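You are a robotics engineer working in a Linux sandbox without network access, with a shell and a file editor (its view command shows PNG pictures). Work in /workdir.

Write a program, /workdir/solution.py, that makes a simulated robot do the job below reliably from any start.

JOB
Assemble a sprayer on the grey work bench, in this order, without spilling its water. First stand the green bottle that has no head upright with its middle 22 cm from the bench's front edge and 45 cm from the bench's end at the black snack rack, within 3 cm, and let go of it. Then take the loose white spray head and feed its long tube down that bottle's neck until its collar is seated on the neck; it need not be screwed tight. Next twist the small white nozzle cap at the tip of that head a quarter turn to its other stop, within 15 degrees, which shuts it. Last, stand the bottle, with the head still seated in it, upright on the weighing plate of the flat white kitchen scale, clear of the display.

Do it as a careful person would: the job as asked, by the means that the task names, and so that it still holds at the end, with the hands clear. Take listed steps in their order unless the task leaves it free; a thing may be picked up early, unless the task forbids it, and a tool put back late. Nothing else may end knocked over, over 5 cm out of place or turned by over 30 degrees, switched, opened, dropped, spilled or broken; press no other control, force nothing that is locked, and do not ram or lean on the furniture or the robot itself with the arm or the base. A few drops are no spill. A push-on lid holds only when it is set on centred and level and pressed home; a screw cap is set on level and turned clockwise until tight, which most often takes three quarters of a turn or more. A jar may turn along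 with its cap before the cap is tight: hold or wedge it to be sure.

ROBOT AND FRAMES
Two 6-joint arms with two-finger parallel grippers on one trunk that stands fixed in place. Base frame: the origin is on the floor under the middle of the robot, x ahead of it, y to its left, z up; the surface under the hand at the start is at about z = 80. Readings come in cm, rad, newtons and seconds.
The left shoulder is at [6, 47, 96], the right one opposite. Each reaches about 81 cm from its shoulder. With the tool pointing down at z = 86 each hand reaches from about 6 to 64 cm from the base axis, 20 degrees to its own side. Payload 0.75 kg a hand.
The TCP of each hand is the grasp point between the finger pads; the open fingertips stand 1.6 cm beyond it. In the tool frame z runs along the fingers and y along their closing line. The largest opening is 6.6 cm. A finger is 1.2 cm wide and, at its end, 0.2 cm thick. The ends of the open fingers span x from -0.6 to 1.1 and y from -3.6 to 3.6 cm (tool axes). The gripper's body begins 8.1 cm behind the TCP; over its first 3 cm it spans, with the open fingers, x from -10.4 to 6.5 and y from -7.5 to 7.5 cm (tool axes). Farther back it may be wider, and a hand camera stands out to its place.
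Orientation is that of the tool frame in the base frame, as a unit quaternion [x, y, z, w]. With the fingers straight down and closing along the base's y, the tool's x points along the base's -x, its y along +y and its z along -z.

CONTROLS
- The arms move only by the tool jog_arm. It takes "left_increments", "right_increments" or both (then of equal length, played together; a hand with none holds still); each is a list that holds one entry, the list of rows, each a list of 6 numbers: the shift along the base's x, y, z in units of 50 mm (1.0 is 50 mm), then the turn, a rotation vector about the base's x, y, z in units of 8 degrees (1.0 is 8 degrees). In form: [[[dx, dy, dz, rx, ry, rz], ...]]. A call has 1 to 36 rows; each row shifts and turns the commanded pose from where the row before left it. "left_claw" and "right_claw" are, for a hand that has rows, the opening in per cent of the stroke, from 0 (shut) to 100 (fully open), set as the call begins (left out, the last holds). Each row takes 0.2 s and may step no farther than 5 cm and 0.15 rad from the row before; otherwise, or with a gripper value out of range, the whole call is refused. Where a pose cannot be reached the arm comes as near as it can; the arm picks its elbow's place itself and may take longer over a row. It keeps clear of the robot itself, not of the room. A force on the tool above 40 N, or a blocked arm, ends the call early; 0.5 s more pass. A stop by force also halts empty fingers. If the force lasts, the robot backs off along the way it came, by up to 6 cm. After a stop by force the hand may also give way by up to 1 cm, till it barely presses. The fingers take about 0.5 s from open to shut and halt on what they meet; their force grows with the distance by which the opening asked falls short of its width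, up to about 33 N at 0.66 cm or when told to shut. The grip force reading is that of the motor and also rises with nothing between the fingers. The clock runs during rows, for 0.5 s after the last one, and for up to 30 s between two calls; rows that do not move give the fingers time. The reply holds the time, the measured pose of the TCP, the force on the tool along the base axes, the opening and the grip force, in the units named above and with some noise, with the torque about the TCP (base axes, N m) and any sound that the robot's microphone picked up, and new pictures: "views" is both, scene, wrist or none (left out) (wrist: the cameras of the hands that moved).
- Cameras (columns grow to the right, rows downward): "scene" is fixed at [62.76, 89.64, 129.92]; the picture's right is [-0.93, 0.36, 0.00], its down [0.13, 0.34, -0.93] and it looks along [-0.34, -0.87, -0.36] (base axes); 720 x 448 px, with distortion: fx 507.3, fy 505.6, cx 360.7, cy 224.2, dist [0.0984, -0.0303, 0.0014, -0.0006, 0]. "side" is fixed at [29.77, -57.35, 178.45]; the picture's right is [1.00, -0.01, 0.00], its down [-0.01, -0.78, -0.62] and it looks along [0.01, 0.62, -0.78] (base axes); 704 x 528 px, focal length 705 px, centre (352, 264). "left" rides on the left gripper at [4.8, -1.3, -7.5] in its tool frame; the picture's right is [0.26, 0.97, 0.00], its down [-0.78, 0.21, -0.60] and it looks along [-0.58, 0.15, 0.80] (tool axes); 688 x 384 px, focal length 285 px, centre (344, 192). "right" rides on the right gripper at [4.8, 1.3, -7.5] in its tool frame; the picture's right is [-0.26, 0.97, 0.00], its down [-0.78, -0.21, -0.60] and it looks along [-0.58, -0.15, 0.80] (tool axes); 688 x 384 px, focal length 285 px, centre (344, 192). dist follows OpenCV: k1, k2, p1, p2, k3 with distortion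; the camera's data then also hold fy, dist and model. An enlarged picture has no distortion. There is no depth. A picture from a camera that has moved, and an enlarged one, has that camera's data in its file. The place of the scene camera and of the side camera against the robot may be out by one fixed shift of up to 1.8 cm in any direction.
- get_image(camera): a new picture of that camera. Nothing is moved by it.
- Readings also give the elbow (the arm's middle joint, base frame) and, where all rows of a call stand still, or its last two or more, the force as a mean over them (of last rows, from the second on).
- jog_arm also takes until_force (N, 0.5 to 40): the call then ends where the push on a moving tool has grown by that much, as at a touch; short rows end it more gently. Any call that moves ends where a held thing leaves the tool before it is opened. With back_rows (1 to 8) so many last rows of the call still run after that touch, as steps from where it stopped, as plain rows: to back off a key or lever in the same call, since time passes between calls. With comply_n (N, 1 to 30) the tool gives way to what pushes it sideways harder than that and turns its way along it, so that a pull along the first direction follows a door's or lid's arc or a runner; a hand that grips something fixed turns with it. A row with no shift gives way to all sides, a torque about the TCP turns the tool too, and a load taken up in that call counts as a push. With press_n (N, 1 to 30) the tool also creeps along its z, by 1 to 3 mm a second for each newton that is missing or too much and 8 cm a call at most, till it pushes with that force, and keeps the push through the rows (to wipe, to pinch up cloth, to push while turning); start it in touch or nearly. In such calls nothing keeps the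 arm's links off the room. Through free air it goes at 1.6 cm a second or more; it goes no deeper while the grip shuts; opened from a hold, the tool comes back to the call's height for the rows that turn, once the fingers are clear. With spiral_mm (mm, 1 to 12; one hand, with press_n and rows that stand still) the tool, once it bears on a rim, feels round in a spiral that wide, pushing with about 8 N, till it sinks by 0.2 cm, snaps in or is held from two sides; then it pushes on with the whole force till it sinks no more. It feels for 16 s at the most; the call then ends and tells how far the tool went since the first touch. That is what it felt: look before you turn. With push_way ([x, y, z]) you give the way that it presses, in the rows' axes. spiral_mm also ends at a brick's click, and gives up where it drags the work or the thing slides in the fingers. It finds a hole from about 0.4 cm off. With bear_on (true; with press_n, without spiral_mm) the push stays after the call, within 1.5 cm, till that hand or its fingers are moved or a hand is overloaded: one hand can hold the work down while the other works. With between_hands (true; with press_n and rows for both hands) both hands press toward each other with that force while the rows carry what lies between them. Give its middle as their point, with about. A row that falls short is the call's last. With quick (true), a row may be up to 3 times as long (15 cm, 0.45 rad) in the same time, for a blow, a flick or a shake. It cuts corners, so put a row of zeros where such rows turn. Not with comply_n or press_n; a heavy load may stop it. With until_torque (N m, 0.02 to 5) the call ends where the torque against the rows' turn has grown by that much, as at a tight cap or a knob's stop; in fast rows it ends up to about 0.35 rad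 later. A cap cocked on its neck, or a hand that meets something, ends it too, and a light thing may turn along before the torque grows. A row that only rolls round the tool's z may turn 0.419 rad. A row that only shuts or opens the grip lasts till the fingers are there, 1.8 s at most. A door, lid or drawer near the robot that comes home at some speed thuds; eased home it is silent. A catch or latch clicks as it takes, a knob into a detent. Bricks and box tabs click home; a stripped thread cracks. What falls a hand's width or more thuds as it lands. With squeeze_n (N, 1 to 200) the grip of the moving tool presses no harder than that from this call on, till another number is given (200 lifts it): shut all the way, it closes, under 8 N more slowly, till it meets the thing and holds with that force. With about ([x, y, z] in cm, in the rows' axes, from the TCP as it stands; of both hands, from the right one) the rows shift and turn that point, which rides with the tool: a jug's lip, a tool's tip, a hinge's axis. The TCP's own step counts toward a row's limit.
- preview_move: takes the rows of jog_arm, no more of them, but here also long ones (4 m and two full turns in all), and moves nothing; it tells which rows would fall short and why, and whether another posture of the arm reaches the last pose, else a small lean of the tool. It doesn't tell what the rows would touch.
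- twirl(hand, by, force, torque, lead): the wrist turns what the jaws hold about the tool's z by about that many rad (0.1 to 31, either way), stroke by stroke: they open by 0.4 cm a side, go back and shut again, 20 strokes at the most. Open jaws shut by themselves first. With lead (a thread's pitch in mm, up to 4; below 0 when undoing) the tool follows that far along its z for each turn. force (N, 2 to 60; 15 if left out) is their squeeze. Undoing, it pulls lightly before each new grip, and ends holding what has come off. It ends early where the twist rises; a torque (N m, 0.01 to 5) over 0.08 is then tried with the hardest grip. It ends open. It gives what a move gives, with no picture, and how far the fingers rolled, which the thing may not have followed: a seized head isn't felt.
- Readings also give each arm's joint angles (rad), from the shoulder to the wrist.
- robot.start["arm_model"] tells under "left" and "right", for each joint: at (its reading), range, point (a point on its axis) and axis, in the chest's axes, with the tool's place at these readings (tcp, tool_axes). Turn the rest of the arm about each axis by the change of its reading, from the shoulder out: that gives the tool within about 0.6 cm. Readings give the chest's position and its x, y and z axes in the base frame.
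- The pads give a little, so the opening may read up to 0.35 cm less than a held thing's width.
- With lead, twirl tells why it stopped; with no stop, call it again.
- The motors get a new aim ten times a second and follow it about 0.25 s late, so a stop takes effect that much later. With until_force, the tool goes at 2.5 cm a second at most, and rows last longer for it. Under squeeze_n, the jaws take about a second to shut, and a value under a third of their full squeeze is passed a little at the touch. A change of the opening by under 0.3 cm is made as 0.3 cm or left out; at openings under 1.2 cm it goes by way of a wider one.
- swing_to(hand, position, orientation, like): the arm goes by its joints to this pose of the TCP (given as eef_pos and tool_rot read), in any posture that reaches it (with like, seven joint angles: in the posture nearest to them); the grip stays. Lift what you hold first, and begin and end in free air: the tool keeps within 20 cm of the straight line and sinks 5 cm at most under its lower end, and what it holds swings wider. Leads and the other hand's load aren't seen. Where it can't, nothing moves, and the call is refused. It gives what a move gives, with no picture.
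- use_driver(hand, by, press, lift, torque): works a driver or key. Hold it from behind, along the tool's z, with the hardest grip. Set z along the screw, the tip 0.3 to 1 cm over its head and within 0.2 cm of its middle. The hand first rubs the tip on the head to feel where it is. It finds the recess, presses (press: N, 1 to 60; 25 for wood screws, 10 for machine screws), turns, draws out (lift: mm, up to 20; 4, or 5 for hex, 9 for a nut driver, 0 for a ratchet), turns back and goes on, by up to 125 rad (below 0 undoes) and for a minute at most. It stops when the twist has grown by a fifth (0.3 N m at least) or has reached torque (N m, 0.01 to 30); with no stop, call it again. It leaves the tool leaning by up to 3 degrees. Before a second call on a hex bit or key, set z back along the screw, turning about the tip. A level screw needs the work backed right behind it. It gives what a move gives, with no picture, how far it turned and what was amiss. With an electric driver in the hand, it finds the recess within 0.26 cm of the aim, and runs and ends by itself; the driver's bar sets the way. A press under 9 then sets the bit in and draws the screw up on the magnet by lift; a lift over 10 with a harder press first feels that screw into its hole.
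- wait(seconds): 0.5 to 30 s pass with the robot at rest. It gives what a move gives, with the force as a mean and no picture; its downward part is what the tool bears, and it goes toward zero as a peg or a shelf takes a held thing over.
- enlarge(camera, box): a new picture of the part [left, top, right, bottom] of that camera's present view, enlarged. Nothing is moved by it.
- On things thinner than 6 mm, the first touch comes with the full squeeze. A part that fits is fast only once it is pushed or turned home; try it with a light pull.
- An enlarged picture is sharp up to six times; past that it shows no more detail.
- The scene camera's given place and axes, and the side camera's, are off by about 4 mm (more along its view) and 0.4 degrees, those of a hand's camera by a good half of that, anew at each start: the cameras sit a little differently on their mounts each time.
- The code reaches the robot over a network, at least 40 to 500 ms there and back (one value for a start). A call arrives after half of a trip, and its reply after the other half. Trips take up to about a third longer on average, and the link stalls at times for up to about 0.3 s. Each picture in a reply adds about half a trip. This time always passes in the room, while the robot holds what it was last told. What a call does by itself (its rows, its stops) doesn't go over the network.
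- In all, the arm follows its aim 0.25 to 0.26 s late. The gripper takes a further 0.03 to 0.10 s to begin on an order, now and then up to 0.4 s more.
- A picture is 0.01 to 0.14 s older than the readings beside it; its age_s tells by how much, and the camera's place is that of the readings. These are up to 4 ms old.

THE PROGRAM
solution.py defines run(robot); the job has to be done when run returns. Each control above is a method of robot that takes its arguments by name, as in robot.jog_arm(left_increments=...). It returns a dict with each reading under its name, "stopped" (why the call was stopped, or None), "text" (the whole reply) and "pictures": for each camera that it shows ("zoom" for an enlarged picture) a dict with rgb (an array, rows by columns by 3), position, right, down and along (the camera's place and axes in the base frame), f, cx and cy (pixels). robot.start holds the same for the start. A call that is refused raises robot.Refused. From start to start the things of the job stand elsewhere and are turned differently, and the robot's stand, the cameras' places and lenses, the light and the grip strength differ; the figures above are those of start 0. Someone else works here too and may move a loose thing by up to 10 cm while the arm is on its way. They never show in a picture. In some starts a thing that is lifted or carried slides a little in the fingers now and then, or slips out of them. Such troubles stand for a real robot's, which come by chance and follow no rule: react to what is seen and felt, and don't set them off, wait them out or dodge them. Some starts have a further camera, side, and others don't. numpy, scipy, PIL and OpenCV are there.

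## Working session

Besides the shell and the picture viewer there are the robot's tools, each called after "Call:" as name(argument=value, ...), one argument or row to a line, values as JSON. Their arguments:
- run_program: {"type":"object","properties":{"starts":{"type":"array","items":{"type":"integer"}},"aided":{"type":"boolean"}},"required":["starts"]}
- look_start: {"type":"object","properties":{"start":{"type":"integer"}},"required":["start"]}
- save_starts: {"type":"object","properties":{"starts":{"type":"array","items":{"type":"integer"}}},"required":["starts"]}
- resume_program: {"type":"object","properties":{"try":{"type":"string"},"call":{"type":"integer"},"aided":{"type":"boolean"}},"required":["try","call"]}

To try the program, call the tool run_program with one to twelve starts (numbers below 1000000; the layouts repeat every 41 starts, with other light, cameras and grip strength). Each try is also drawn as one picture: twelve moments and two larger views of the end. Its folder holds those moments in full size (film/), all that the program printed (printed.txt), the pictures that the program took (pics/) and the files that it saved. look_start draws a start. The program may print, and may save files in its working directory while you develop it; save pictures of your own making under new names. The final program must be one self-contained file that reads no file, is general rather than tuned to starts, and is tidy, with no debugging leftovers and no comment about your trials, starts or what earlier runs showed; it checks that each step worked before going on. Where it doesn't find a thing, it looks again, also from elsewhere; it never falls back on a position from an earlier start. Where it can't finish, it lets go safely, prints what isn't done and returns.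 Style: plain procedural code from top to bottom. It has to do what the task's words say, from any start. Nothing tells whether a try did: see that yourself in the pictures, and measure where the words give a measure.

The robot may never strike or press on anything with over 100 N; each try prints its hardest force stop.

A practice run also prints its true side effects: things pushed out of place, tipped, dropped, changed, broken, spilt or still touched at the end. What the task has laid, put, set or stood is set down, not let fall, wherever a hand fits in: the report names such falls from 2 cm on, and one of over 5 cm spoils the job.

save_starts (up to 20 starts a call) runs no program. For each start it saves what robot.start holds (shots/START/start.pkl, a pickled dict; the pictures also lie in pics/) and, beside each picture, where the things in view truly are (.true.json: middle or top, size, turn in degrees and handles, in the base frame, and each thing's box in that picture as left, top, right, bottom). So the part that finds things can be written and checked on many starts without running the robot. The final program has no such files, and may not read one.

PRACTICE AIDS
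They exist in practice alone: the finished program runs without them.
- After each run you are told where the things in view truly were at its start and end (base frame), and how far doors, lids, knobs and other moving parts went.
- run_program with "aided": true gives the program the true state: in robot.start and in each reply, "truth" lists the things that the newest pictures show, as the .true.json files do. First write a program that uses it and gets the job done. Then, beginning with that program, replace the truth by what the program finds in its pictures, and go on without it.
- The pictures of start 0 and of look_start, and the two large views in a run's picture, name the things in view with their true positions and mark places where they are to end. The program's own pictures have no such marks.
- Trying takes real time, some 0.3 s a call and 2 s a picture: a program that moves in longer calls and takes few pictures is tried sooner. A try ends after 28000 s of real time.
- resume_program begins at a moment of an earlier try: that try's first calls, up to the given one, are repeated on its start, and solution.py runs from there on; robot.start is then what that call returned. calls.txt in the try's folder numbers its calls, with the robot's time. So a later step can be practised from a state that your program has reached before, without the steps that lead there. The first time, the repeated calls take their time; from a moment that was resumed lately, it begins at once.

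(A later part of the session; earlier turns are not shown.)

```bash
cd /workdir && ls && wc -l src/*.py dev/*.py && cat src/00_head.py src/10_motion.py
```

```text
dev
pics
runs
shots
solution.py
src
src_v15
start0
    21 src/00_head.py
   281 src/10_motion.py
    68 src/20_shapes.py
   210 src/30_vision.py
    79 src/35_finding.py
    57 src/38_planning.py
   141 src/40_looking.py
    78 src/50_job.py
   234 src/60_head.py
   144 src/70_finish.py
    15 src/90_run.py
    10 dev/a1.py
     9 dev/a2.py
    30 dev/a3.py
    12 dev/c1.py
    13 dev/c2.py
    14 dev/c3.py
    19 dev/common.py
    68 dev/dbg.py
    24 dev/e1.py
    11 dev/e2.py
    25 dev/e3.py
    60 dev/e4.py
    25 dev/e5.py
    30 dev/e6.py
    16 dev/e7.py
     6 dev/fake.py
    16 dev/mont.py
    57 dev/off.py
    32 dev/replay.py
    41 dev/state.py
    15 dev/summ.py
    14 dev/t1.py
    20 dev/t10.py
     6 dev/t11.py
    27 dev/t12.py
    28 dev/t13.py
    21 dev/t14.py
     9 dev/t15.py
    12 dev/t16.py
    47 dev/t2.py
    11 dev/t3.py
    17 dev/t4.py
    33 dev/t5.py
    23 dev/t6.py
    14 dev/t7.py
    12 dev/t8.py
    28 dev/t9.py
    35 dev/tl.py
    19 dev/x1.py
   105 dev/xlib.py
  2342 total
import cv2
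import numpy as np
from numpy.linalg import inv, norm
from scipy.spatial import ConvexHull
from scipy.spatial.transform import Rotation

X, Y, Z = np.eye(3)
HANDS = ('left', 'right')
JOINTS = [0, 1, 3, 4, 5, 6]
# Roll and bend of the wrist from which postures are sought; the first three are bent the way that the arms start.
WRISTS = ((0.0, 1.2), (1.5, 0.8), (-1.5, 0.8), (0.0, -0.8), (1.5, -0.8), (-1.5, -0.8))
# How far (rad) each joint's true angle may be from its reading. These offsets are learnt from the hands' pictures.
OFFSET_SPREAD = np.radians([1.3, 1.3, 1.8, 3.5, 2.5, 2.2])
# Command less reading (rad) of each joint after it has moved down (first row) or up (second row).
LAG = np.array([[-4.3, -35, -13, -2, -5, -5], [4.3, -2, 1.5, 2, 5, 5]]) / 1000
LAG_SPREAD = np.array([3, 20, 8, 0, 0, 0]) / 1000
BENCH_TOP = 80.0

now, arms, things = {}, {}, {}


# ---------------------------------------------------------------- geometry

def unit(v):
    v = np.asarray(v, float)
    return v / np.linalg.norm(v, axis=-1, keepdims=True)


def rot(vector):
    return cv2.Rodrigues(np.asarray(vector, float))[0]


def turn_of(pose):
    return Rotation.from_matrix(pose[:3, :3]).as_rotvec()


def frame(position, axes=np.eye(3)):
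    pose = np.eye(4)
    pose[:3, :3], pose[:3, 3] = axes, position
    return pose


def spin(axis, degrees):
    return frame([0, 0, 0], rot(unit(axis) * np.radians(degrees)))


def carry(pose, points):
    return np.asarray(points, float) @ pose[:3, :3].T + pose[:3, 3]


def blend(a, b, part):
    return frame(a[:3, 3] + part * (b[:3, 3] - a[:3, 3]), rot(part * turn_of(b @ inv(a))) @ a[:3, :3])


def gap(a, b):
    """Distance (cm) and angle (degrees) between two poses."""
    return norm(a[:3, 3] - b[:3, 3]), np.degrees(norm(turn_of(a @ inv(b))))


def bearing(v):
    return np.degrees(np.arctan2(v[1], v[0]))


def wrap(degrees):
    return (degrees + 180) % 360 - 180


def aim(point, heading, pitch, roll=0.0, back=0.0):
    """Tool pose that points at a point from `back` cm away; at roll 0 the camera is on top."""
    return frame(point) @ spin(Z, heading) @ spin(Y, pitch + 90) @ spin(Z, 180 + roll) @ frame(-back * Z)


# ---------------------------------------------------------------- arms

def set_up_arms(robot):
    now['robot'] = robot
    chest = frame(robot.start['chest position'], np.array(robot.start['chest axes']).T)
    for hand in HANDS:
        model = {key: np.array(value, float) for key, value in robot.start['arm_model'][hand].items()}
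        arms[hand] = dict(
            at=model['at'][JOINTS], range=model['range'][JOINTS],
            point=carry(chest, model['point'][JOINTS]), axis=unit(model['axis'][JOINTS] @ chest[:3, :3].T),
            tool=chest @ frame(model['tcp'], Rotation.from_matrix(model['tool_axes'].T).as_matrix()), lag=LAG.copy())
        take_readings(hand, robot.start)
        forget_offsets(hand)
        arms[hand]['command'] = arms[hand]['read']


def forget_offsets(hand):
    arms[hand].update(offset=np.zeros(6), doubt=np.diag(OFFSET_SPREAD ** 2))


def take_readings(hand, reply):
    pose = frame(reply[hand + '_eef_pos'], Rotation.from_quat(reply[hand + '_tool_rot']).as_matrix())
    arms[hand].update(read=inverse(hand, pose, np.array(reply[hand + '_joint angles'])[JOINTS])[0], width=reply[hand + '_gripper_width'])
    now['reading'] = reply  # dev


def call(name, **arguments):
    reply = getattr(now['robot'], name)(**arguments)
    for hand in HANDS:
        if hand + '_eef_pos' in reply:
            take_readings(hand, reply)
    return reply


def joints(hand):
    return arms[hand]['read'] + arms[hand]['offset']


def tool(hand):
    return forward(hand, joints(hand))[0]


def opening(hand):
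    return arms[hand]['width']


def forward(hand, angles):
    """Tool pose, joint places and joint axes at these joint angles."""
    arm = arms[hand]
    pose, places, axes = np.eye(4), [], []
    for point, axis, angle in zip(arm['point'], arm['axis'], angles - arm['at']):
        places.append(carry(pose, point))
        axes.append(pose[:3, :3] @ axis)
        turn = rot(axis * angle)
        pose = pose @ frame(point - turn @ point, turn)
    return pose @ arm['tool'], np.array(places), np.array(axes)


def levers(hand, point):
    """How far a point that rides with the tool moves (cm) and turns (rad) for a radian of each joint."""
    _, places, axes = forward(hand, joints(hand))
    return np.c_[np.cross(axes, point - places), axes].T


def inverse(hand, goal, angles):
    """Joint angles for a tool pose, found from a guess, and the miss that is left (cm)."""
    low, high = arms[hand]['range'].T
    for _ in range(25):
        pose, places, axes = forward(hand, angles)
        miss = np.r_[goal[:3, 3] - pose[:3, 3], 20 * turn_of(goal @ inv(pose))]
        if norm(miss) < 0.005:
            break
        slope = np.c_[np.cross(axes, pose[:3, 3] - places), 20 * axes].T
        step = np.linalg.solve(slope.T @ slope + (0.05 + 0.3 * norm(miss)) * np.eye(6), slope.T @ miss)
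        angles = np.clip(angles + step / max(1, 1.5 * abs(step).max()), low, high)
    return angles, norm(miss)


def strain(hand, angles):
    """How awkward a posture is: near a joint limit, at full stretch or with a straight wrist."""
    low, high = arms[hand]['range'].T
    places = forward(hand, angles)[1]
    near_limit = np.maximum(0, 0.3 - np.minimum(angles - low, high - angles)).sum() / 0.15
    stretched = max(0, norm(places[4] - places[1]) - 55.5) / 2
    straight = max(0, 0.45 - abs(angles[4])) / 0.15
    return near_limit ** 2 + stretched ** 2 + straight ** 2


def guesses_for(hand, pose, wrists=WRISTS):
    waist = np.radians(outward(hand, pose[:3, 3])) * np.sign(arms[hand]['axis'][0][2])
    return [np.array([waist, 0.2, 1.5, roll, bend, twist]) for roll, bend in wrists for twist in (-1.6, 1.6)]


def outward(hand, point):
    """The heading from a hand's shoulder to a point."""
    return bearing(point - arms[hand]['point'][0])


def posture(hand, poses, guesses=None):
    """The easiest posture in which to pass through these poses: (cost, joint angles at the first)."""
    best, tried = (np.inf, None), []
    for guess in guesses or guesses_for(hand, poses[0]):
        first, miss = inverse(hand, poses[0], guess)
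        if first[4] * guess[4] < 0:
            first, miss = inverse(hand, poses[0], first * (1, 1, 1, 1, -1, 1) - np.pi * np.sign(first) * (0, 0, 0, 1, 0, 1))
        if miss > 0.1 or first[4] * guess[4] < 0 or any(abs(first - other).max() < 0.1 for other in tried):
            continue
        tried.append(first)
        angles, cost = first, strain(hand, first)
        for a, b in zip(poses, poses[1:]):
            count = int(max(gap(a, b)[0] / 5, gap(a, b)[1] / 15)) + 1
            for i in range(count):
                angles, miss = inverse(hand, blend(a, b, (i + 1) / count), angles)
                cost = max(cost, strain(hand, angles)) if miss < 0.1 else np.inf
                if cost == np.inf:
                    break
        cost += 0.05 * abs(first - joints(hand)).sum()
        if cost < best[0]:
            best = cost, first
    return best


def send(hand, postures, rest=1, **options):
    """Command a list of joint angles, as rows; returns why the arm stopped, if it did."""
    arm = arms[hand]
    rows = []
    for angles in postures:
        old, arm['command'] = forward(hand, arm['command'])[0], angles - arm['offset']
        new = forward(hand, arm['command'])[0]
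        shift, turn = new[:3, 3] - old[:3, 3], turn_of(new @ inv(old))
        count = int(max(norm(shift) / 4.5, norm(turn) / 0.14)) + 1
        rows += [list(np.r_[shift / 5, turn / np.radians(8)] / count)] * count
    rows += [[0.0] * 6] * rest
    for i in range(0, len(rows), 36):
        reply = call('jog_arm', **{hand + '_increments': [rows[i:i + 36]]}, **options)
        stopped = reply['stopped'] or next((key for key in reply if 'out of reach' in key), None)
        if stopped:
            note('stopped', hand, stopped)  # dev
            arm['command'] = arm['read']
            return stopped
    return None


def glide(hand, goals, pace=2.0, turn_pace=6.0, free=True):
    """Go straight through the goals, each joint led by the lag that its friction causes."""
    arm = arms[hand]
    pose, angles, began = tool(hand), joints(hand), joints(hand)
    lead = arm['command'] - arm['read']
    lead[3:] = np.clip(lead[3:], -0.01, 0.01)
    way, driven, postures = np.zeros(6, int), np.zeros(6, bool), []
    for goal in goals:
        count = int(max(gap(pose, goal)[0] / pace, gap(pose, goal)[1] / turn_pace)) + 1
        for i in range(count):
            angles, miss = inverse(hand, blend(pose, goal, (i + 1) / count), angles)
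            moving = abs(angles - began) > 0.0012
            way[moving], driven[moving] = (angles > began)[moving], True
            lead[moving] = arm['lag'][way, range(6)][moving]
            began = np.where(moving, angles, began)
            postures.append(angles + lead)
        pose = goal
    stopped = send(hand, postures) or ('out of reach' if miss > 1 else None)
    if free and not stopped:
        for j in np.flatnonzero(driven[:3]):
            arm['lag'][way[j], j] = np.clip((arm['command'] - arm['read'])[j], *(LAG[way[j], j] + LAG_SPREAD[j] * np.array([-1, 1])))
    return stopped


def nudge(hand, steps):
    """Turn single joints by small steps (rad). The others are eased to the middle of their friction, so that they stay."""
    arm = arms[hand]
    lead, (low, high) = arm['command'] - arm['read'], arm['lag']
    lead = np.where(steps > 0, np.maximum(lead, high), np.where(steps < 0, np.minimum(lead, low), (low + high) / 2))
    return send(hand, [joints(hand) + lead + part * steps for part in np.linspace(0, 1, int(abs(steps).max() / 0.006) + 2)])


def rise(hand, height):
    """Go up or down a little by the shoulder alone, which keeps the tool's place over the bench."""
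    return nudge(hand, np.eye(6)[1] * height / levers(hand, tool(hand)[:3, 3])[2, 1])


def creep(hand, offset, place, sideways, upward):
    """Bring a point of the tool to within so many cm of a place, in small steps that leave out the stiff shoulder if they can."""
    for _ in range(8):
        point = carry(tool(hand), offset)
        miss, lever = place - point, levers(hand, point)[:3, :3]
        note('creep', miss)  # dev
        if norm(miss[:2]) < sideways and abs(miss[2]) < upward:
            break
        steps = np.insert(np.linalg.lstsq(lever[:2, ::2], miss[:2], rcond=None)[0], 1, 0)
        if abs(miss - lever @ steps)[2] > upward:
            steps = np.linalg.lstsq(lever, miss, rcond=None)[0]
        steps[abs(steps) * norm(lever, axis=0) < sideways / 2] = 0
        stopped = nudge(hand, np.r_[np.clip(steps, -0.06, 0.06), 0, 0, 0])
        if stopped:
            return stopped
    return None


def move(hand, goal, sideways=0.3, upward=0.4, pace=2.0):
    """Go straight to a pose and correct until the tool is close enough to it."""
    return glide(hand, [goal], pace) or creep(hand, np.zeros(3), goal[:3, 3], sideways, upward)


def swing(hand, goal, angles=None):
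    """Go to a pose by the joints, through free air; returns whether the arm got there."""
    if angles is None:
        angles = posture(hand, [goal])[1]
    if angles is None:
        return False
    arm, start = arms[hand], joints(hand)
    if abs(angles - start).max() < 0.1:
        return not glide(hand, [goal])
    command = angles - arm['offset']
    pose = forward(hand, command)[0]
    try:
        reply = call('swing_to', hand=hand, position=list(pose[:3, 3]),
                     orientation=list(Rotation.from_matrix(pose[:3, :3]).as_quat()), like=list(np.insert(command, 2, 0.0)))
        arm['command'] = arm['read'] if reply['stopped'] else inverse(hand, pose, arm['read'])[0]
    except now['robot'].Refused:
        note('swing refused', hand, start, angles, sys.exc_info()[1])  # dev
        if start[4] * angles[4] > 0:
            level = min(goal[2, 3], tool(hand)[2, 3])
            glide(hand, [raised(forward(hand, start + part * (angles - start))[0], level) for part in np.linspace(0.1, 1, 10)], 3, 7.5)
    return gap(tool(hand), goal)[0] < 4


def grip(hand, width, squeeze=200):
    """Set the opening (cm); at 0 the fingers close on what is between them with that squeeze."""
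    send(hand, [], rest=6 if width == 0 else 3, squeeze_n=squeeze, **{hand + '_claw': min(100.0, width / 6.6 * 100)})
    return opening(hand)
```

```bash
cd /workdir && cat src/20_shapes.py src/30_vision.py
```

```text
# ---------------------------------------------------------------- shapes of the things (cm)

def lathe(profile, sides=24):
    """Points of a round body about z, from (radius, height) pairs."""
    angles = np.arange(sides) * 2 * np.pi / sides
    return np.array([[r * np.cos(a), r * np.sin(a), z] for r, z in profile for a in angles])


def slab(side, half_width):
    """Points of a flat body, from its (x, z) side view."""
    return np.array([[x, y, z] for x, z in side for y in (-half_width, half_width)])


def rod(start, end, radius):
    ring = lathe([(radius, 0)], 8)
    return np.r_[ring + start, ring + end]


def plate(middle, half_x, half_y, corner, heights):
    ring = lathe([(corner, z) for z in heights], 16)
    return np.vstack([ring + [middle + x * (half_x - corner), y * (half_y - corner), 0] for x in (-1, 1) for y in (-1, 1)])


def solid(colour, points):
    hull = ConvexHull(points)
    return dict(colour=colour, points=points[hull.vertices], planes=np.unique(hull.equations.round(3), axis=0))


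def fingers(width):
    finger = np.array([[-0.3, 0, 1.7], [0.75, 0, 1.7], [-0.3, 0.2, 1.7], [0.75, 0.2, 1.7], [-1.0, 0, -6.5], [-1.0, 2.4, -6.5],
                       [2.3, 0.4, -3.7], [2.3, 2.8, -3.7], [2.8, 0.4, -4.8], [2.8, 2.8, -4.8], [2.8, 0.4, -6.5], [2.8, 2.8, -6.5]])
    return [solid('black', (finger + Y * width / 2) * [1, side, 1]) for side in (-1, 1)]


# The bottle's origin is the middle of its foot.
BOTTLE = [solid('green', lathe([(3.5, 0), (3.9, 0.3), (4.1, 0.8), (4.17, 2), (3.87, 4.5), (3.29, 7.5), (2.62, 10), (2.1, 11.3), (1.35, 12.5)], 32)),
          solid('green', lathe([(1.37, 12.5), (1.37, 14.1)]))]
# The head's origin is the middle of the collar's mouth; z is up when it is seated and x points to the nozzle.
COLLAR = solid('mint', lathe([(1.7, 0), (1.7, 1.4)]))
STEM = solid('white', lathe([(1.35, 1.4), (1.0, 2.7)], 16))
HOOD = [solid('white', slab([(5.15, 3.95), (5.1, 6.27), (2.1, 6.77), (-1.4, 6.5), (-2.1, 6.17), (-3.6, 4.92), (-3.65, 4.1), (-2.5, 3.8)], 1.22)),
        solid('white', slab([(-2.45, 3.85), (-1.5, 2.6), (1.83, 2.74), (3.4, 3.9)], 1.22))]
NOZZLE = solid('grey', carry(frame([0, 0, 5.3]) @ spin(Y, 90), lathe([(0.78, 5.15), (0.69, 6.55), (0.44, 6.95)], 16)))
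TRIGGER = [solid('white', slab([(3.72, 3.9), (5.2, 3.95), (5.35, 1.45), (3.8, 1.9)], 0.54)),
           solid('white', slab([(5.35, 1.45), (3.8, 1.9), (6.73, -1.39), (6.52, -1.53)], 0.54))]
TUBE_LINE = np.array([[0, 0, 0], [0, 0, -4], [0.26, 0, -8.5], [0.83, 0, -12.15]])
TUBE = [solid('white', rod(a, b, 0.2)) for a, b in zip(TUBE_LINE, TUBE_LINE[1:])]
HEAD = [COLLAR, STEM, *HOOD, NOZZLE, *TRIGGER, *TUBE]
# The height of the collar's mouth over the bottle's foot when it is seated; the whole sprayer keeps the head's origin.
SEAT = 13.4
SPRAYER = HEAD[:-len(TUBE)] + [solid('green', part['points'] - SEAT * Z) for part in BOTTLE]
# The scale's origin is on the bench under the middle of its weighing plate; the display lies toward -x.
PLATE = 1.8
SCALE = [solid('white', plate(-1.8, 11, 8.5, 1.5, (1.2, PLATE))),
         solid('display', plate(-10.3, 1.3, 2.9, 0.05, (PLATE, PLATE + 0.02)))]
# An edge of the bench top runs along y, with the bench toward +x.
EDGE = [dict(colour='bench', points=np.array([[0, 40.0, 0], [0, -40, 0]]))]


def block(x, y, z):
    return solid('black', np.array([[a, b, c] for a in x for b in y for c in z], float))


GRIPPER = [block((-2.7, 2.7), (-7.5, 7.5), (-13, -8)), block((-10.4, 6.5), (-2.7, 2.7), (-13, -7.5)), block((-4.5, 4.5), (-4.5, 4.5), (-26, -8))]
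# The bench, the snack rack beyond its end and the shelf at its back, from the front corner at that end.
FURNITURE = [block((-60, 90), (-150, 0), (-80, 0)), block((18, 120), (1, 60), (-80, 120)), block((56, 90), (-150, 0), (0, 80))]


# ---------------------------------------------------------------- seeing

# How much an edge counts for each colour where the inside is brighter, greener, darker or less green than the outside.
CONTRAST = dict(white=(1, 0, 0.5, 0.6), grey=(0.9, 0, 0.9, 0.6), green=(0, 1, 0.4, 0),
                mint=(0.8, 1, 0.3, 0), display=(0, 1, 1, 0), bench=(1, 0, 0, 0))
# How far (cm and degrees) a hand may be from where its joints put it, and a standing thing from where it was thought to be.
HAND_SPREAD = (0.35, 0.35, 0.35, 0.6, 0.6, 0.6)
STANDING = (10, 10, 0.05, 0.2, 0.2, 20)
# The merit from which a sighting counts by itself, and that from which it counts for a thing that is being followed.
GOOD, FAIR = 0.33, 0.2


def body(parts, pose, spread):
    """A thing or a hand whose pose is to be fitted, with what is known of that pose beforehand."""
    return dict(parts=parts, pose=pose, prior=pose, spread=np.r_[spread[:3], np.radians(spread[3:])])


def develop(view, shrink=1.0):
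    """Add to a view its brightness and greenness, and their slopes in units of the picture's noise."""
    rgb = cv2.resize(view['rgb'].astype(np.float32), None, fx=shrink, fy=shrink, interpolation=cv2.INTER_AREA)
    red, green, blue = np.moveaxis(np.log(cv2.GaussianBlur(rgb * arms[view['hand']]['balance'], (0, 0), 1.0) + 20), -1, 0)
    shades = np.dstack([(red + green + blue) / 3, cv2.GaussianBlur(green - red - np.maximum(0, blue - green), (0, 0), 1.2)])
    slopes = np.stack([cv2.Sobel(shades, -1, 1, 0), cv2.Sobel(shades, -1, 0, 1)], -1) / 8
    slopes /= (3 * np.median(norm(slopes[::3, ::3], axis=-1), axis=(0, 1)) + (0.004, 0.002))[:, None]
    return dict(view, shades=shades, slopes=slopes.astype(np.float32), lens=view['lens'] * shrink)


def camera_pose(picture):
    axes = np.c_[picture['right'], picture['down'], picture['along']]
    return frame(picture['position'], Rotation.from_matrix(axes).as_matrix())


def white_balance(rgb):
    pixels = rgb[::4, ::4].reshape(-1, 3).astype(np.float32) + 1
    pixels = pixels[pixels[:, 1] > np.median(pixels[:, 1])]
    return np.median(pixels[:, [1]] / pixels, axis=0)


def camera_of(view):
    return view['eye']['pose'] @ arms[view['hand']]['mount']


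def project(view, points):
    """Pixels and depths of points in the base frame."""
    local = carry(inv(camera_of(view)), points)
    depth = np.maximum(local[..., 2], 0.1)
    return view['lens'][0] * local[..., :2] / depth[..., None] + view['lens'][1:] - 0.5, depth


def point_at(view, pixel, height):
    """The point at this height that a pixel shows."""
    camera = camera_of(view)
    ray = camera[:3, :3] @ np.r_[(np.asarray(pixel) + 0.5 - view['lens'][1:]) / view['lens'][0], 1]
    return camera[:3, 3] + ray * (height - camera[2, 3]) / min(ray[2], -0.01)


def entry(part, origin, points, margin):
    """How far along the rays from origin to points they enter a solid (1 is at the point; inf if they miss it)."""
    normals, offsets = part['planes'][:, :3], part['planes'][:, 3] - margin
    rate = (points - origin) @ normals.T + 1e-9
    cross = -(normals @ origin + offsets) / rate
    first, last = np.where(rate < 0, cross, 0).max(1), np.where(rate > 0, cross, np.inf).min(1)
    return np.where(first < last, first, np.inf)


def outline(view, thing, others, spacing):
    """Visible points on a thing's outline in its own frame, their outward normals in the picture and their colours."""
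    points, normals, owners = [], [], []
    for i, part in enumerate(thing['parts']):
        corners = part['points']
        pixels = project(view, carry(thing['pose'], corners))[0]
        if 'planes' in part:
            order = cv2.convexHull(pixels.astype(np.float32), clockwise=True, returnPoints=False)[:, 0]
            corners, pixels = corners[np.r_[order, order[0]]], pixels[np.r_[order, order[0]]]
        sides = np.diff(pixels, axis=0)
        depth = project(view, carry(thing['pose'], corners.mean(0)))[1]
        way = np.r_[0, np.cumsum(norm(sides, axis=1) + 1e-6)] * depth / view['lens'][0]
        marks = np.arange(spacing / 2, way[-1], max(spacing, way[-1] / 150))
        points.append(np.column_stack([np.interp(marks, way, column) for column in corners.T]))
        normals.append(unit(sides[np.searchsorted(way, marks) - 1, ::-1] * [-1, 1] + 1e-9))
        owners.append(np.full(len(marks), i))
    points, normals, owners = np.vstack(points), np.vstack(normals), np.concatenate(owners)
    colours = np.array([part['colour'] for part in thing['parts']])[owners]
    pixels = project(view, carry(thing['pose'], points))[0]
    seen = ((pixels > 2) & (pixels < np.array(view['shades'].shape[1::-1]) - 3)).all(1)
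    for other in (thing, view['eye'], *others):
        origin = carry(inv(other['pose']), camera_of(view)[:3, 3])
        local = carry(inv(other['pose']) @ thing['pose'], points)
        for i, part in enumerate(other['parts']):
            if 'planes' in part and other is thing:
                blends_in = np.where(colours == part['colour'], 1e9, 0.999)
                seen &= (owners == i) | (entry(part, origin, local, 0.0) > blends_in)
            elif 'planes' in part:
                seen &= entry(part, origin, local, 0.15) > 1
    return points[seen], normals[seen], colours[seen]


def strength(slopes, normals, contrast):
    """How well (0 to 1) the slopes show an edge with this outward normal, and the edge's steepness."""
    inward = -(slopes * normals[..., None, :]).sum(-1)
    sure = (inward / np.sqrt((slopes ** 2).sum(-1) + 1)) ** 3
    votes = np.concatenate([sure, -sure], -1) * contrast
    return votes.max(-1), (np.maximum(0, np.concatenate([inward, -inward], -1)) * contrast).sum(-1)


def match(view, thing, reach, others=()):
    """Pair the outline with the edges that lie within reach (cm) of it."""
    spacing = np.clip(3 * project(view, thing['pose'][:3, 3])[1] / view['lens'][0], 0.17, 0.3)
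    points, normals, colours = outline(view, thing, others, spacing)
    sighting = dict(view=view, thing=thing, points=points, normals=normals, pixels=normals, weights=np.zeros(len(points)), score=0.0)
    if len(points) < 12:
        return sighting
    pixels, depth = project(view, carry(thing['pose'], points))
    size = view['lens'][0] / np.median(depth)
    span = int(max(2, reach * size)) + 1
    steps = np.arange(-span, span + 1)
    grid = (pixels[:, None] + steps[:, None] * normals[:, None]).astype(np.float32)
    slopes = cv2.remap(view['slopes'].reshape(*view['shades'].shape[:2], 4), grid, None, cv2.INTER_LINEAR)
    sure, steep = strength(slopes.reshape(len(points), -1, 2, 2), normals[:, None], np.array([CONTRAST[c] for c in colours])[:, None])
    before, peak, after = steep[:, :-2], steep[:, 1:-1], steep[:, 2:]
    sure = sure[:, 1:-1] * (peak > before) * (peak >= after) * (peak / (steep.max(1, keepdims=True) + 1e-6)) ** 0.3
    pick = np.arange(len(points)), (sure * (1 - 0.6 * (steps[1:-1] / span) ** 2)).argmax(1)
    offset = steps[1:-1][pick[1]] + np.clip((after - before) / (2 * (2 * peak - before - after) + 1e-6), -0.5, 0.5)[pick]
    noise = np.hypot(0.5, 0.06 * size)
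    return dict(sighting, pixels=pixels + offset[:, None] * normals, weights=sure[pick], noise=noise, reach=span / 3,
                score=float(np.mean(sure[pick] / (1 + (offset / (2.5 * noise)) ** 4))))


def adjust(sightings, rounds=2, learn=False):
    """Move the things and one hand's cameras so that the outlines lie on their edges; with learn, keep what that tells of its joints."""
    sightings = [s for s in sightings if s['weights'].sum() > 0]
    if not sightings:
        return
    arm = arms[sightings[0]['view']['hand']]
    bodies = list({id(b): b for s in sightings for b in (s['thing'], s['view']['eye'])}.values())
    slot = {id(b): slice(6 * i, 6 * i + 6) for i, b in enumerate(bodies)}
    sway = np.vstack([b.get('levers', np.zeros((6, 6))) for b in bodies])
    doubt = sway @ arm['doubt'] @ sway.T + np.diag(np.concatenate([b['spread'] for b in bodies]) ** 2)
    for _ in range(rounds):
        matrix = inv(doubt)
        pull = -matrix @ strays(bodies)
        for s in sightings:
            view, normals = s['view'], s['normals']
            points = carry(s['thing']['pose'], s['points'])
            pixels, depth = project(view, points)
            miss = ((s['pixels'] - pixels) * normals).sum(1)
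            way = np.c_[view['lens'][0] * normals, -((pixels - view['lens'][1:]) * normals).sum(1)] / depth[:, None] @ camera_of(view)[:3, :3].T
            rows = np.zeros((len(points), len(pull)))
            for b, sign in ((s['thing'], 1), (view['eye'], -1)):
                rows[:, slot[id(b)]] = sign * np.c_[way, np.cross(points - b['pose'][:3, 3], way)]
            tolerance = max(1.5 * s['noise'], s['reach'], 1.5 * np.median(abs(miss)))
            weights = s['weights'] / (1 + (miss / tolerance) ** 2) ** 2 * min(1, 60 / len(points)) / (tolerance / 1.5) ** 2
            matrix += rows.T @ (rows * weights[:, None])
            pull += rows.T @ (weights * miss)
        for b, step in zip(bodies, np.linalg.solve(matrix, pull).reshape(-1, 6)):
            b['pose'] = frame(b['pose'][:3, 3] + step[:3], rot(step[3:]) @ b['pose'][:3, :3])
    if learn:
        gain = arm['doubt'] @ sway.T @ inv(doubt)
        arm['offset'] = arm['offset'] + gain @ strays(bodies)
        arm['doubt'] = arm['doubt'] - gain @ (doubt - inv(matrix)) @ gain.T + np.diag(OFFSET_SPREAD / 8) ** 2
        note('learnt', sightings[0]['view']['hand'], np.degrees(arm['offset']), np.degrees(np.diag(arm['doubt']) ** .5))  # dev


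def strays(bodies):
    return np.concatenate([np.r_[b['pose'][:3, 3] - b['prior'][:3, 3], turn_of(b['pose'] @ inv(b['prior']))] for b in bodies])


def fit(views, bodies, reaches=(0.8, 0.6, 0.4, 0.3, 0.2, 0.2), others=()):
    """Fit the bodies to all the views together; returns what was sighted of each in each."""
    for reach in reaches:
        sightings = [match(view, thing, reach, [b for b in (*bodies, *others) if b is not thing]) for view in views for thing in bodies]
        adjust(sightings)
    return sightings


def find(view, parts, seeds, spread, reach, others=(), tries=4, prior=None):
    """Search for a thing within reach (cm) of the seed poses; returns the best sighting."""
    eye, nothing = view['eye'], dict(score=0.0, points=[])
    if not seeds:
        return nothing
    size = view['lens'][0] / np.median(project(view, np.array(seeds)[:, :3, 3])[1])
    coarse = develop(view, min(1, 7 / size)) if size > 8 else view
    span = int(reach * min(size, 7)) + 2
    ways = np.array([[np.cos(a), np.sin(a)] for a in np.arange(16) * np.pi / 8], np.float32)
    maps = {}
    for colour in {part['colour'] for part in parts}:
        layers = np.array([cv2.dilate(strength(coarse['slopes'], way, np.float32(CONTRAST[colour]))[0], np.ones((5, 5))) for way in ways])
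        maps[colour] = np.pad(layers - 0.7 * layers.mean(0), ((0, 0), (span, span), (span, span)))
    found = []
    for seed in seeds:
        points, normals, colours = outline(coarse, body(parts, seed, spread), others, 0.6)
        pixels, depth = project(coarse, carry(seed, points))
        if len(points) > 10:
            votes = sum(maps[colour][k, v:v + 2 * span + 1, u:u + 2 * span + 1]
                        for (u, v), k, colour in zip(pixels.round().astype(int), (normals @ ways.T).argmax(1), colours))
            votes = cv2.GaussianBlur(votes, (0, 0), 1.5) / (len(points) + 15)
            shift = (np.array(np.unravel_index(votes.argmax(), votes.shape))[::-1] - span) * np.median(depth) / coarse['lens'][0]
            found.append((votes.max(), seed, frame(camera_of(view)[:3, :2] @ shift) @ seed))
    best, began = (nothing, eye['pose']), eye['pose']
    for _, seed, pose in sorted(found, key=lambda entry: -entry[0])[:tries]:
        thing, eye['pose'] = dict(body(parts, seed if prior is None else prior, spread), pose=pose), began
        best = max(best, (fit([view], [thing], others=others)[0], eye['pose']), key=lambda entry: merit(entry[0]))
    eye['pose'] = best[1]
    return best[0]


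def merit(sighting):
    return sighting['score'] * len(sighting['points']) / (len(sighting['points']) + 30)
```

```bash
cd /workdir && cat src/35_finding.py src/38_planning.py src/40_looking.py src/50_job.py
```

```text
# ---------------------------------------------------------------- finding the things

# The ways in which the loose head can lie, as the direction that is up in its own frame.
RESTS = ((0.97, 0, 0.26), (0, 0, -1), (0, 1, -0.07), (0, -1, -0.07))
UPRIGHT = (10, 10, 0.05, 0.2, 0.2, 0.01)
LYING = (10, 10, 0.4, 5, 5, 20)


def patches(view, mask, least, most):
    """The middles (pixels) of the patches over the bench whose area (cm2) is in this range, the largest first."""
    count, _, stats, middles = cv2.connectedComponentsWithStats(cv2.morphologyEx(mask.astype(np.uint8), cv2.MORPH_CLOSE, np.ones((5, 5))))
    found = []
    for area, middle in zip(stats[1:, cv2.CC_STAT_AREA], middles[1:]):
        place = point_at(view, middle, BENCH_TOP + 3)
        area = area * (project(view, place)[1] / view['lens'][0]) ** 2
        if least < area < most and 15 < place[0] < 88 and -45 < place[1] < 60:
            found.append((-area, tuple(middle)))
    return [middle for _, middle in sorted(found)[:5]]


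def tones(view):
    """Brightness and greenness against those of the bench."""
    shades = view['shades']
    bench = np.median(shades[shades[..., 0] > np.median(shades[..., 0])], axis=0)
    return np.moveaxis(cv2.GaussianBlur(shades, (0, 0), 1.0) - bench, -1, 0)


def resting(up, heading):
    """The pose of the head when it lies over the origin with this side up."""
    lean = np.cross(unit(up), Z) + 1e-6 * Y
    pose = spin(Z, heading) @ spin(lean, np.degrees(np.arccos(unit(up)[2])))
    return frame(Z * (BENCH_TOP - min(carry(pose, part['points'])[:, 2].min() for part in HEAD))) @ pose


def ground(point):
    """The point under this one on the scale, or else on the bench."""
    on_scale = 'scale' in things and (abs(carry(inv(things['scale']['pose']), point)[:2] + (1.8, 0)) < (11, 8.5)).all()
    return np.r_[point[:2], BENCH_TOP + (PLATE if on_scale else 0)]


def find_bottle(view):
    bright, green = tones(view)
    seeds = [frame(ground(point_at(view, pixel, BENCH_TOP + 5))) for pixel in patches(view, (green > 0.12) & (bright < 0.1), 15, 300)]
    return find(view, BOTTLE, seeds, UPRIGHT, 5, tries=2)


def find_head(view):
    """The head, lying where a patch has its collar's colour or sitting on the bottle."""
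    bright, green = tones(view)
    pixels, seeds = patches(view, (green > 0.08) & (bright > -0.3), 0.4, 16), []
    for pose in [resting(up, heading) for up in RESTS for heading in range(0, 360, 12)]:
        collar = carry(pose, 0.7 * Z)
        seeds += [frame(point_at(view, pixel, collar[2]) - collar) @ pose for pixel in pixels]
    bottles = [sighting['thing'] for sighting in [find_bottle(view)] if merit(sighting) > GOOD]
    seeds += [bottle['pose'] @ frame(SEAT * Z) @ spin(Z, heading) for bottle in bottles for heading in range(0, 360, 12)]
    return find(view, HEAD, seeds, LYING, 3, bottles, 6)


def find_scale(view):
    seeds = [frame(point_at(view, pixel, BENCH_TOP + PLATE) - PLATE * Z) @ spin(Z, heading) @ frame(1.8 * X)
             for pixel in patches(view, tones(view)[0] > 0.35, 100, 700) for heading in range(0, 360, 10)]
    return find(view, SCALE, seeds, STANDING, 6)


def find_edge(view, middle, heading):
    """The long edge of the bench that passes within 15 cm of a point, with the bench toward this heading."""
    guess = frame(middle) @ spin(Z, heading)
    seeds = [guess @ frame(shift * X) @ spin(Z, turn) for shift in range(-15, 16, 3) for turn in range(-8, 9, 2)]
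    best = find(view, EDGE, seeds, (10, 10, 0.05, 0.1, 0.1, 3), 1.5)
    if best['score'] > 0:
        # The rim's lower edge lies just outside the top's: take the innermost clear line.
        lines = [dict(best['thing'], pose=best['thing']['pose'] @ frame(shift * X)) for shift in np.arange(3, -0.1, -0.2)]
        line = next(line for line in lines if match(view, line, 0.1)['score'] >= 0.7 * best['score'] or line is lines[-1])
        line['prior'] = line['pose']
        best = fit([view], [line], (0.2, 0.2, 0.2))[0]
        line['prior'] = frame(line['pose'][:3, 3]) @ spin(Z, heading)
    return best


# ---------------------------------------------------------------- planning moves

# The hand and wrist behind the fingertips, as balls: x, y, z in the tool frame and radius.
BALLS = np.array([[0.7, -4.3, -4.5, 1.8], [0.7, 4.3, -4.5, 1.8], [0, -4.8, -10.3, 2.7], [0, 4.8, -10.3, 2.7],
                  [4, 0, -9.5, 2.7], [-7.6, 0, -10.5, 2.8], [0, 0, -13, 4.5], [0, 0, -20, 5]])
FREE_AIR = BENCH_TOP + 33


def backed(pose, distance):
    return pose @ frame(-distance * Z)


def lifted(pose, height):
    return frame(height * Z) @ pose


def raised(pose, level=FREE_AIR):
    return lifted(pose, max(0.0, level - pose[2, 3]))


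def aloft(hand, pose):
    """A pose in free air above this one, drawn in toward the shoulder as far as the arm's length asks."""
    arm, pose = arms[hand], raised(pose)
    reach = carry(pose @ inv(arm['tool']), arm['point'][4]) - (*arm['point'][0, :2], arm['point'][1, 2])
    excess = max(0.0, norm(reach[:2]) - np.sqrt(max(0.0, 55 ** 2 - reach[2] ** 2)))
    return frame(-excess * unit(reach * (1, 1, 0))) @ pose


def approach(hand, pose, distance=9):
    return [aloft(hand, backed(pose, distance)), backed(pose, distance), pose]


def clearance(pose, obstacles):
    """The least gap (cm) between the hand at this pose and the obstacles."""
    gaps = [np.inf]
    for thing in obstacles:
        middles = carry(inv(thing['pose']) @ pose, BALLS[:, :3])
        gaps += [((middles @ part['planes'][:, :3].T + part['planes'][:, 3]).max(1) - BALLS[:, 3]).min() for part in thing['parts']]
    return min(gaps)


def effort(hand, path, obstacles, guesses=None):
    """How hard it is to take the hand along a path (inf if it can't be done), and the joint angles to begin with."""
    room = min(clearance(blend(a, b, part), obstacles) for a, b in zip(path, path[1:] + path[-1:]) for part in (0, 0.25, 0.5, 0.75))
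    if room < 0.7:
        return np.inf, None
    cost, angles = posture(hand, path, guesses)
    return cost + max(0, 3 - room) ** 2 / 2, angles


def easiest(hand, paths, obstacles, guesses=None):
    """The cost of the easiest of these paths, that path and the joint angles to begin with."""
    costs = [effort(hand, path, obstacles, guesses) for path in paths]
    best = int(np.argmin([cost for cost, _ in costs]))
    return costs[best][0], paths[best], costs[best][1]


# ---------------------------------------------------------------- looking with the hands

def lens_of(picture):
    return np.array([picture['f'], picture['cx'], picture['cy']], float)


def set_up_cameras(robot):
    for hand in HANDS:
        picture = robot.start['pictures'][hand]
        arms[hand].update(mount=inv(tool(hand)) @ camera_pose(picture), balance=white_balance(picture['rgb']),
                          lens=lens_of(picture), size=np.array(picture['rgb'].shape[1::-1]))


def look(hand, middle=None, radius=0):
    """A view from a hand; with a middle, an enlarged one of what lies within radius (cm) of that point."""
    arm = arms[hand]
    if middle is None:
        picture = call('get_image', camera=hand)['pictures'][hand]
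    else:
        pixel, depth = project(dict(hand=hand, eye=dict(pose=tool(hand)), lens=arm['lens']), middle)
        half = np.clip(arm['lens'][0] * radius / depth, 32, arm['size'][1] / 2)
        pixel = np.clip(pixel, half, arm['size'] - half)
        picture = call('enlarge', camera=hand, box=[int(edge) for edge in (*pixel - half, *pixel + half)])['pictures']['zoom']
    arm['read'] = inverse(hand, camera_pose(picture) @ inv(arm['mount']), arm['read'])[0]
    eye = dict(body(fingers(opening(hand)), tool(hand), HAND_SPREAD), levers=levers(hand, tool(hand)[:3, 3]))
    return develop(dict(hand=hand, eye=eye, rgb=picture['rgb'], lens=lens_of(picture)))


def shifted(pose, old, new):
    """A pose shifted and turned, about its own origin, as much as it takes to get from old to new."""
    return frame(pose[:3, 3] + new[:3, 3] - old[:3, 3], new[:3, :3] @ old[:3, :3].T @ pose[:3, :3])


def station(hand, target, heading, pitch, distance):
    """The tool pose from which the camera, hanging under the wrist, looks at a target."""
    return aim(target, heading, pitch, 180, distance) @ spin(Z, 90) @ inv(arms[hand]['mount'])


def hand_body(hand, pose=None):
    return body(fingers(opening(hand)) + GRIPPER, tool(hand) if pose is None else pose, HAND_SPREAD)


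def expect(thing, pose, spread):
    thing.update(body(thing['parts'], pose, spread))


def sight(view, thing, reach, others=(), variants=(np.eye(4),)):
    """Seek a known thing near where it is expected, in one view by itself."""
    view['eye']['pose'] = view['eye']['prior']
    spread = np.r_[thing['spread'][:3], np.degrees(thing['spread'][3:])]
    return find(view, thing['parts'], [thing['prior'] @ variant for variant in variants], spread, reach, others, 3, thing['prior'])


def reconcile(pairs, learn=False, least=GOOD):
    """Bring the good ones among (thing, sighting) pairs from several views into agreement; returns those."""
    sightings = [dict(sighting, thing=thing) for thing, sighting in pairs if merit(sighting) > least]
    for sighting in sightings:
        sighting['view']['eye']['pose'] = sighting['view']['eye']['prior']
    adjust(sightings, 25, learn)
    return sightings


def observe(hand, target, turn=0):
    """A view of a point, from as near and as steeply as the arm easily manages."""
    heading = outward(hand, target) + turn
    poses = [station(hand, target, heading, pitch, distance) for distance in (42, 50, 58, 66) for pitch in (50, 40, 30, 22)]
    for pose in poses:
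        cost, angles = effort(hand, [pose], [things['room']]) if pose[2, 3] > FREE_AIR - 6 else (np.inf, None)
        if cost < 2 and swing(hand, pose, angles):
            break
    return look(hand)


def park(hand):
    """Take a hand to its own side, out of the other's way."""
    side = 1 if hand == 'left' else -1
    swing(hand, aim([26, 38 * side, FREE_AIR + 3], -20 * side, 90, 180))


def views_from(hand, places, height):
    park(HANDS[hand == 'left'])
    return [look(hand) for (x, y), heading in places if swing(hand, station(hand, [x, y, BENCH_TOP + height], heading, 50, 0))]


def seek(seekers, learn=True):
    """Run each (name, finder, views) and bring all that is found into agreement; returns the names of those found."""
    pairs, found = [], set()
    for name, finder, views in seekers:
        sightings = []
        for view in views:
            view['eye']['pose'] = view['eye']['prior']
            sightings.append(finder(view))
            record('survey ' + name, [sightings[-1]])  # dev
        sightings = sorted((s for s in sightings if merit(s) > GOOD), key=merit)
        if sightings:
            best = sightings[-1]['thing']
            things[name] = dict(best)
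            pairs += [(things[name], s) for s in sightings if alike(s['thing'], best)]
            found.add(name)
    sightings = reconcile(pairs, learn)
    record('survey', sightings)  # dev
    return found


def survey(attempt):
    """Look over the bench with the left hand for its edges, the bottle and the head; returns the names of those seen."""
    sideways = (0, 10, -10, 5)[attempt % 4]
    if attempt:
        forget_offsets('left')
    views = views_from('left', (((10, 30 + sideways), 0), ((10, 8 + sideways), 0), ((19, 58 + sideways / 3), sideways - 50)), 44 + attempt % 2)
    found = seek([('bottle', find_bottle, views), ('head', find_head, views),
                  ('front', lambda view: find_edge(view, [28, 15, BENCH_TOP], 0), views),
                  ('end', lambda view: find_edge(view, [55, 50, BENCH_TOP], -90), views[-1:])])
    if {'front', 'end'} <= found:
        edges = [things[name]['pose'] for name in ('front', 'end')]
        inward = np.array([edge[:2, 0] for edge in edges])
        corner = np.linalg.solve(inward, [edge[:2, 0] @ edge[:2, 3] for edge in edges])
        now['spot'] = np.r_[corner + np.linalg.solve(inward, [22, 45]), BENCH_TOP]
        things['room'] = body(FURNITURE, frame(np.r_[corner, BENCH_TOP]) @ spin(Z, bearing(inward[0])), STANDING)
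    return found if 'room' in things else set()


def survey_scale(attempt):
    """Look over the bench with the right hand for the scale and the sprayer; returns whether both were seen."""
    sideways = (0, 8, -8, 4)[attempt % 4]
    if attempt:
        forget_offsets('right')
    views = views_from('right', (((18, -30 + sideways), 20), ((18, -14 + sideways), 20)), 44)
    if not seek([('scale', find_scale, views)], False):
        return False
    views.append(observe('right', things['scale']['pose'][:3, 3]))
    found = seek([('scale', find_scale, views[-1:]), ('bottle', find_bottle, views), ('head', find_head, views)])
    return len(found) == 3


def alike(a, b):
    """Whether two fits from different views can be the same thing in the same pose."""
    offset = carry(inv(a['pose']), b['pose'][:3, 3]) * ((1, 0, 0) if a['parts'] is EDGE else 1)
    return norm(offset) < 9 and gap(a['pose'], b['pose'])[1] < 20


# ---------------------------------------------------------------- handling

LEANS = [spin(X, a) @ spin(Y, b) for a in (-4, 0, 4) for b in (-4, 0, 4)]


def holds(hand, width):
    return abs(opening(hand) - width) < 0.55


def withdraw(hand, distance=8):
    """Open the hand, back it off and raise it into free air."""
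    if opening(hand) < 5:
        grip(hand, min(6.6, opening(hand) + 2.2))
    glide(hand, approach(hand, tool(hand), distance)[1::-1], pace=3)
    grip(hand, 6.6)


def close_in(hand, thing, grasp, spread, path, angles, others=(), width=6.6):
    """Swing to the start of a path and bring the open hand, by sight, to its grasp on a thing."""
    if not swing(hand, path[0], angles) or glide(hand, path[1:2], pace=3):
        return False
    for distance, sideways, upward in ((4, 0.4, 0.6), (0, 0.15, 0.25)):
        view = look(hand)
        expect(thing, thing['pose'], spread)
        sighting = sight(view, thing, 3, others, LEANS)
        record('close in %g' % distance, [sighting])  # dev
        if not reconcile([(thing, sighting)], True):
            return False
        if abs(opening(hand) - width) > 0.4:
            grip(hand, width)
        if move(hand, shifted(backed(thing['pose'] @ grasp, distance), view['eye']['pose'], tool(hand)), sideways, upward):
            return False
    return True


# ---------------------------------------------------------------- step 1: the bottle to its place

def stand_bottle(attempt):
    seen = survey(attempt)
    if 'bottle' not in seen:
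        return False
    bottle, spot = things['bottle'], now['spot']
    check('spot', spot)  # dev
    obstacles = [things[name] for name in ('room', 'head') if name in things]
    paths = []
    for off in (-45, -30, -15, 15, 30, 45):
        for pitch in (10, 25, 40, 55):
            start, end = (aim(place + 13.2 * Z, outward('left', place) + off, pitch) for place in (bottle['pose'][:3, 3], spot))
            paths.append(approach('left', start) + approach('left', end, 8)[::-1])
    cost, path, angles = easiest('left', paths, obstacles)
    note('plan bottle', cost, angles)  # dev
    if angles is None:
        return False
    if not close_in('left', bottle, inv(bottle['pose']) @ path[2], UPRIGHT, path, angles):
        withdraw('left')
        return False
    grip('left', 0, 25)
    check('grip')  # dev
    start = tool('left')
    end = frame(np.r_[spot[:2], start[2, 3]], path[3][:3, :3] @ path[2][:3, :3].T @ start[:3, :3])
    if holds('left', 2.6) and not glide('left', [lifted(start, 1.5)], pace=0.7):
        move('left', lifted(end, 1.3), pace=1.5)
    check('over')  # dev
    if holds('left', 2.6):
        glide('left', [lifted(tool('left'), start[2, 3] - 0.7 - tool('left')[2, 3])], pace=0.4, free=False)
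    check('down')  # dev
    grip('left', 6.6)
    glide('left', [backed(tool('left'), 8)])
    expect(bottle, frame(spot), UPRIGHT)
    sighting = sight(look('left'), bottle, 4)
    record('placed', [sighting])  # dev
    withdraw('left', 0)
    if merit(sighting) < GOOD:
        return False
    bottle['pose'] = sighting['thing']['pose']
    check('placed', spot)  # dev
    return norm(bottle['pose'][:2, 3] - spot[:2]) < 1.5
```

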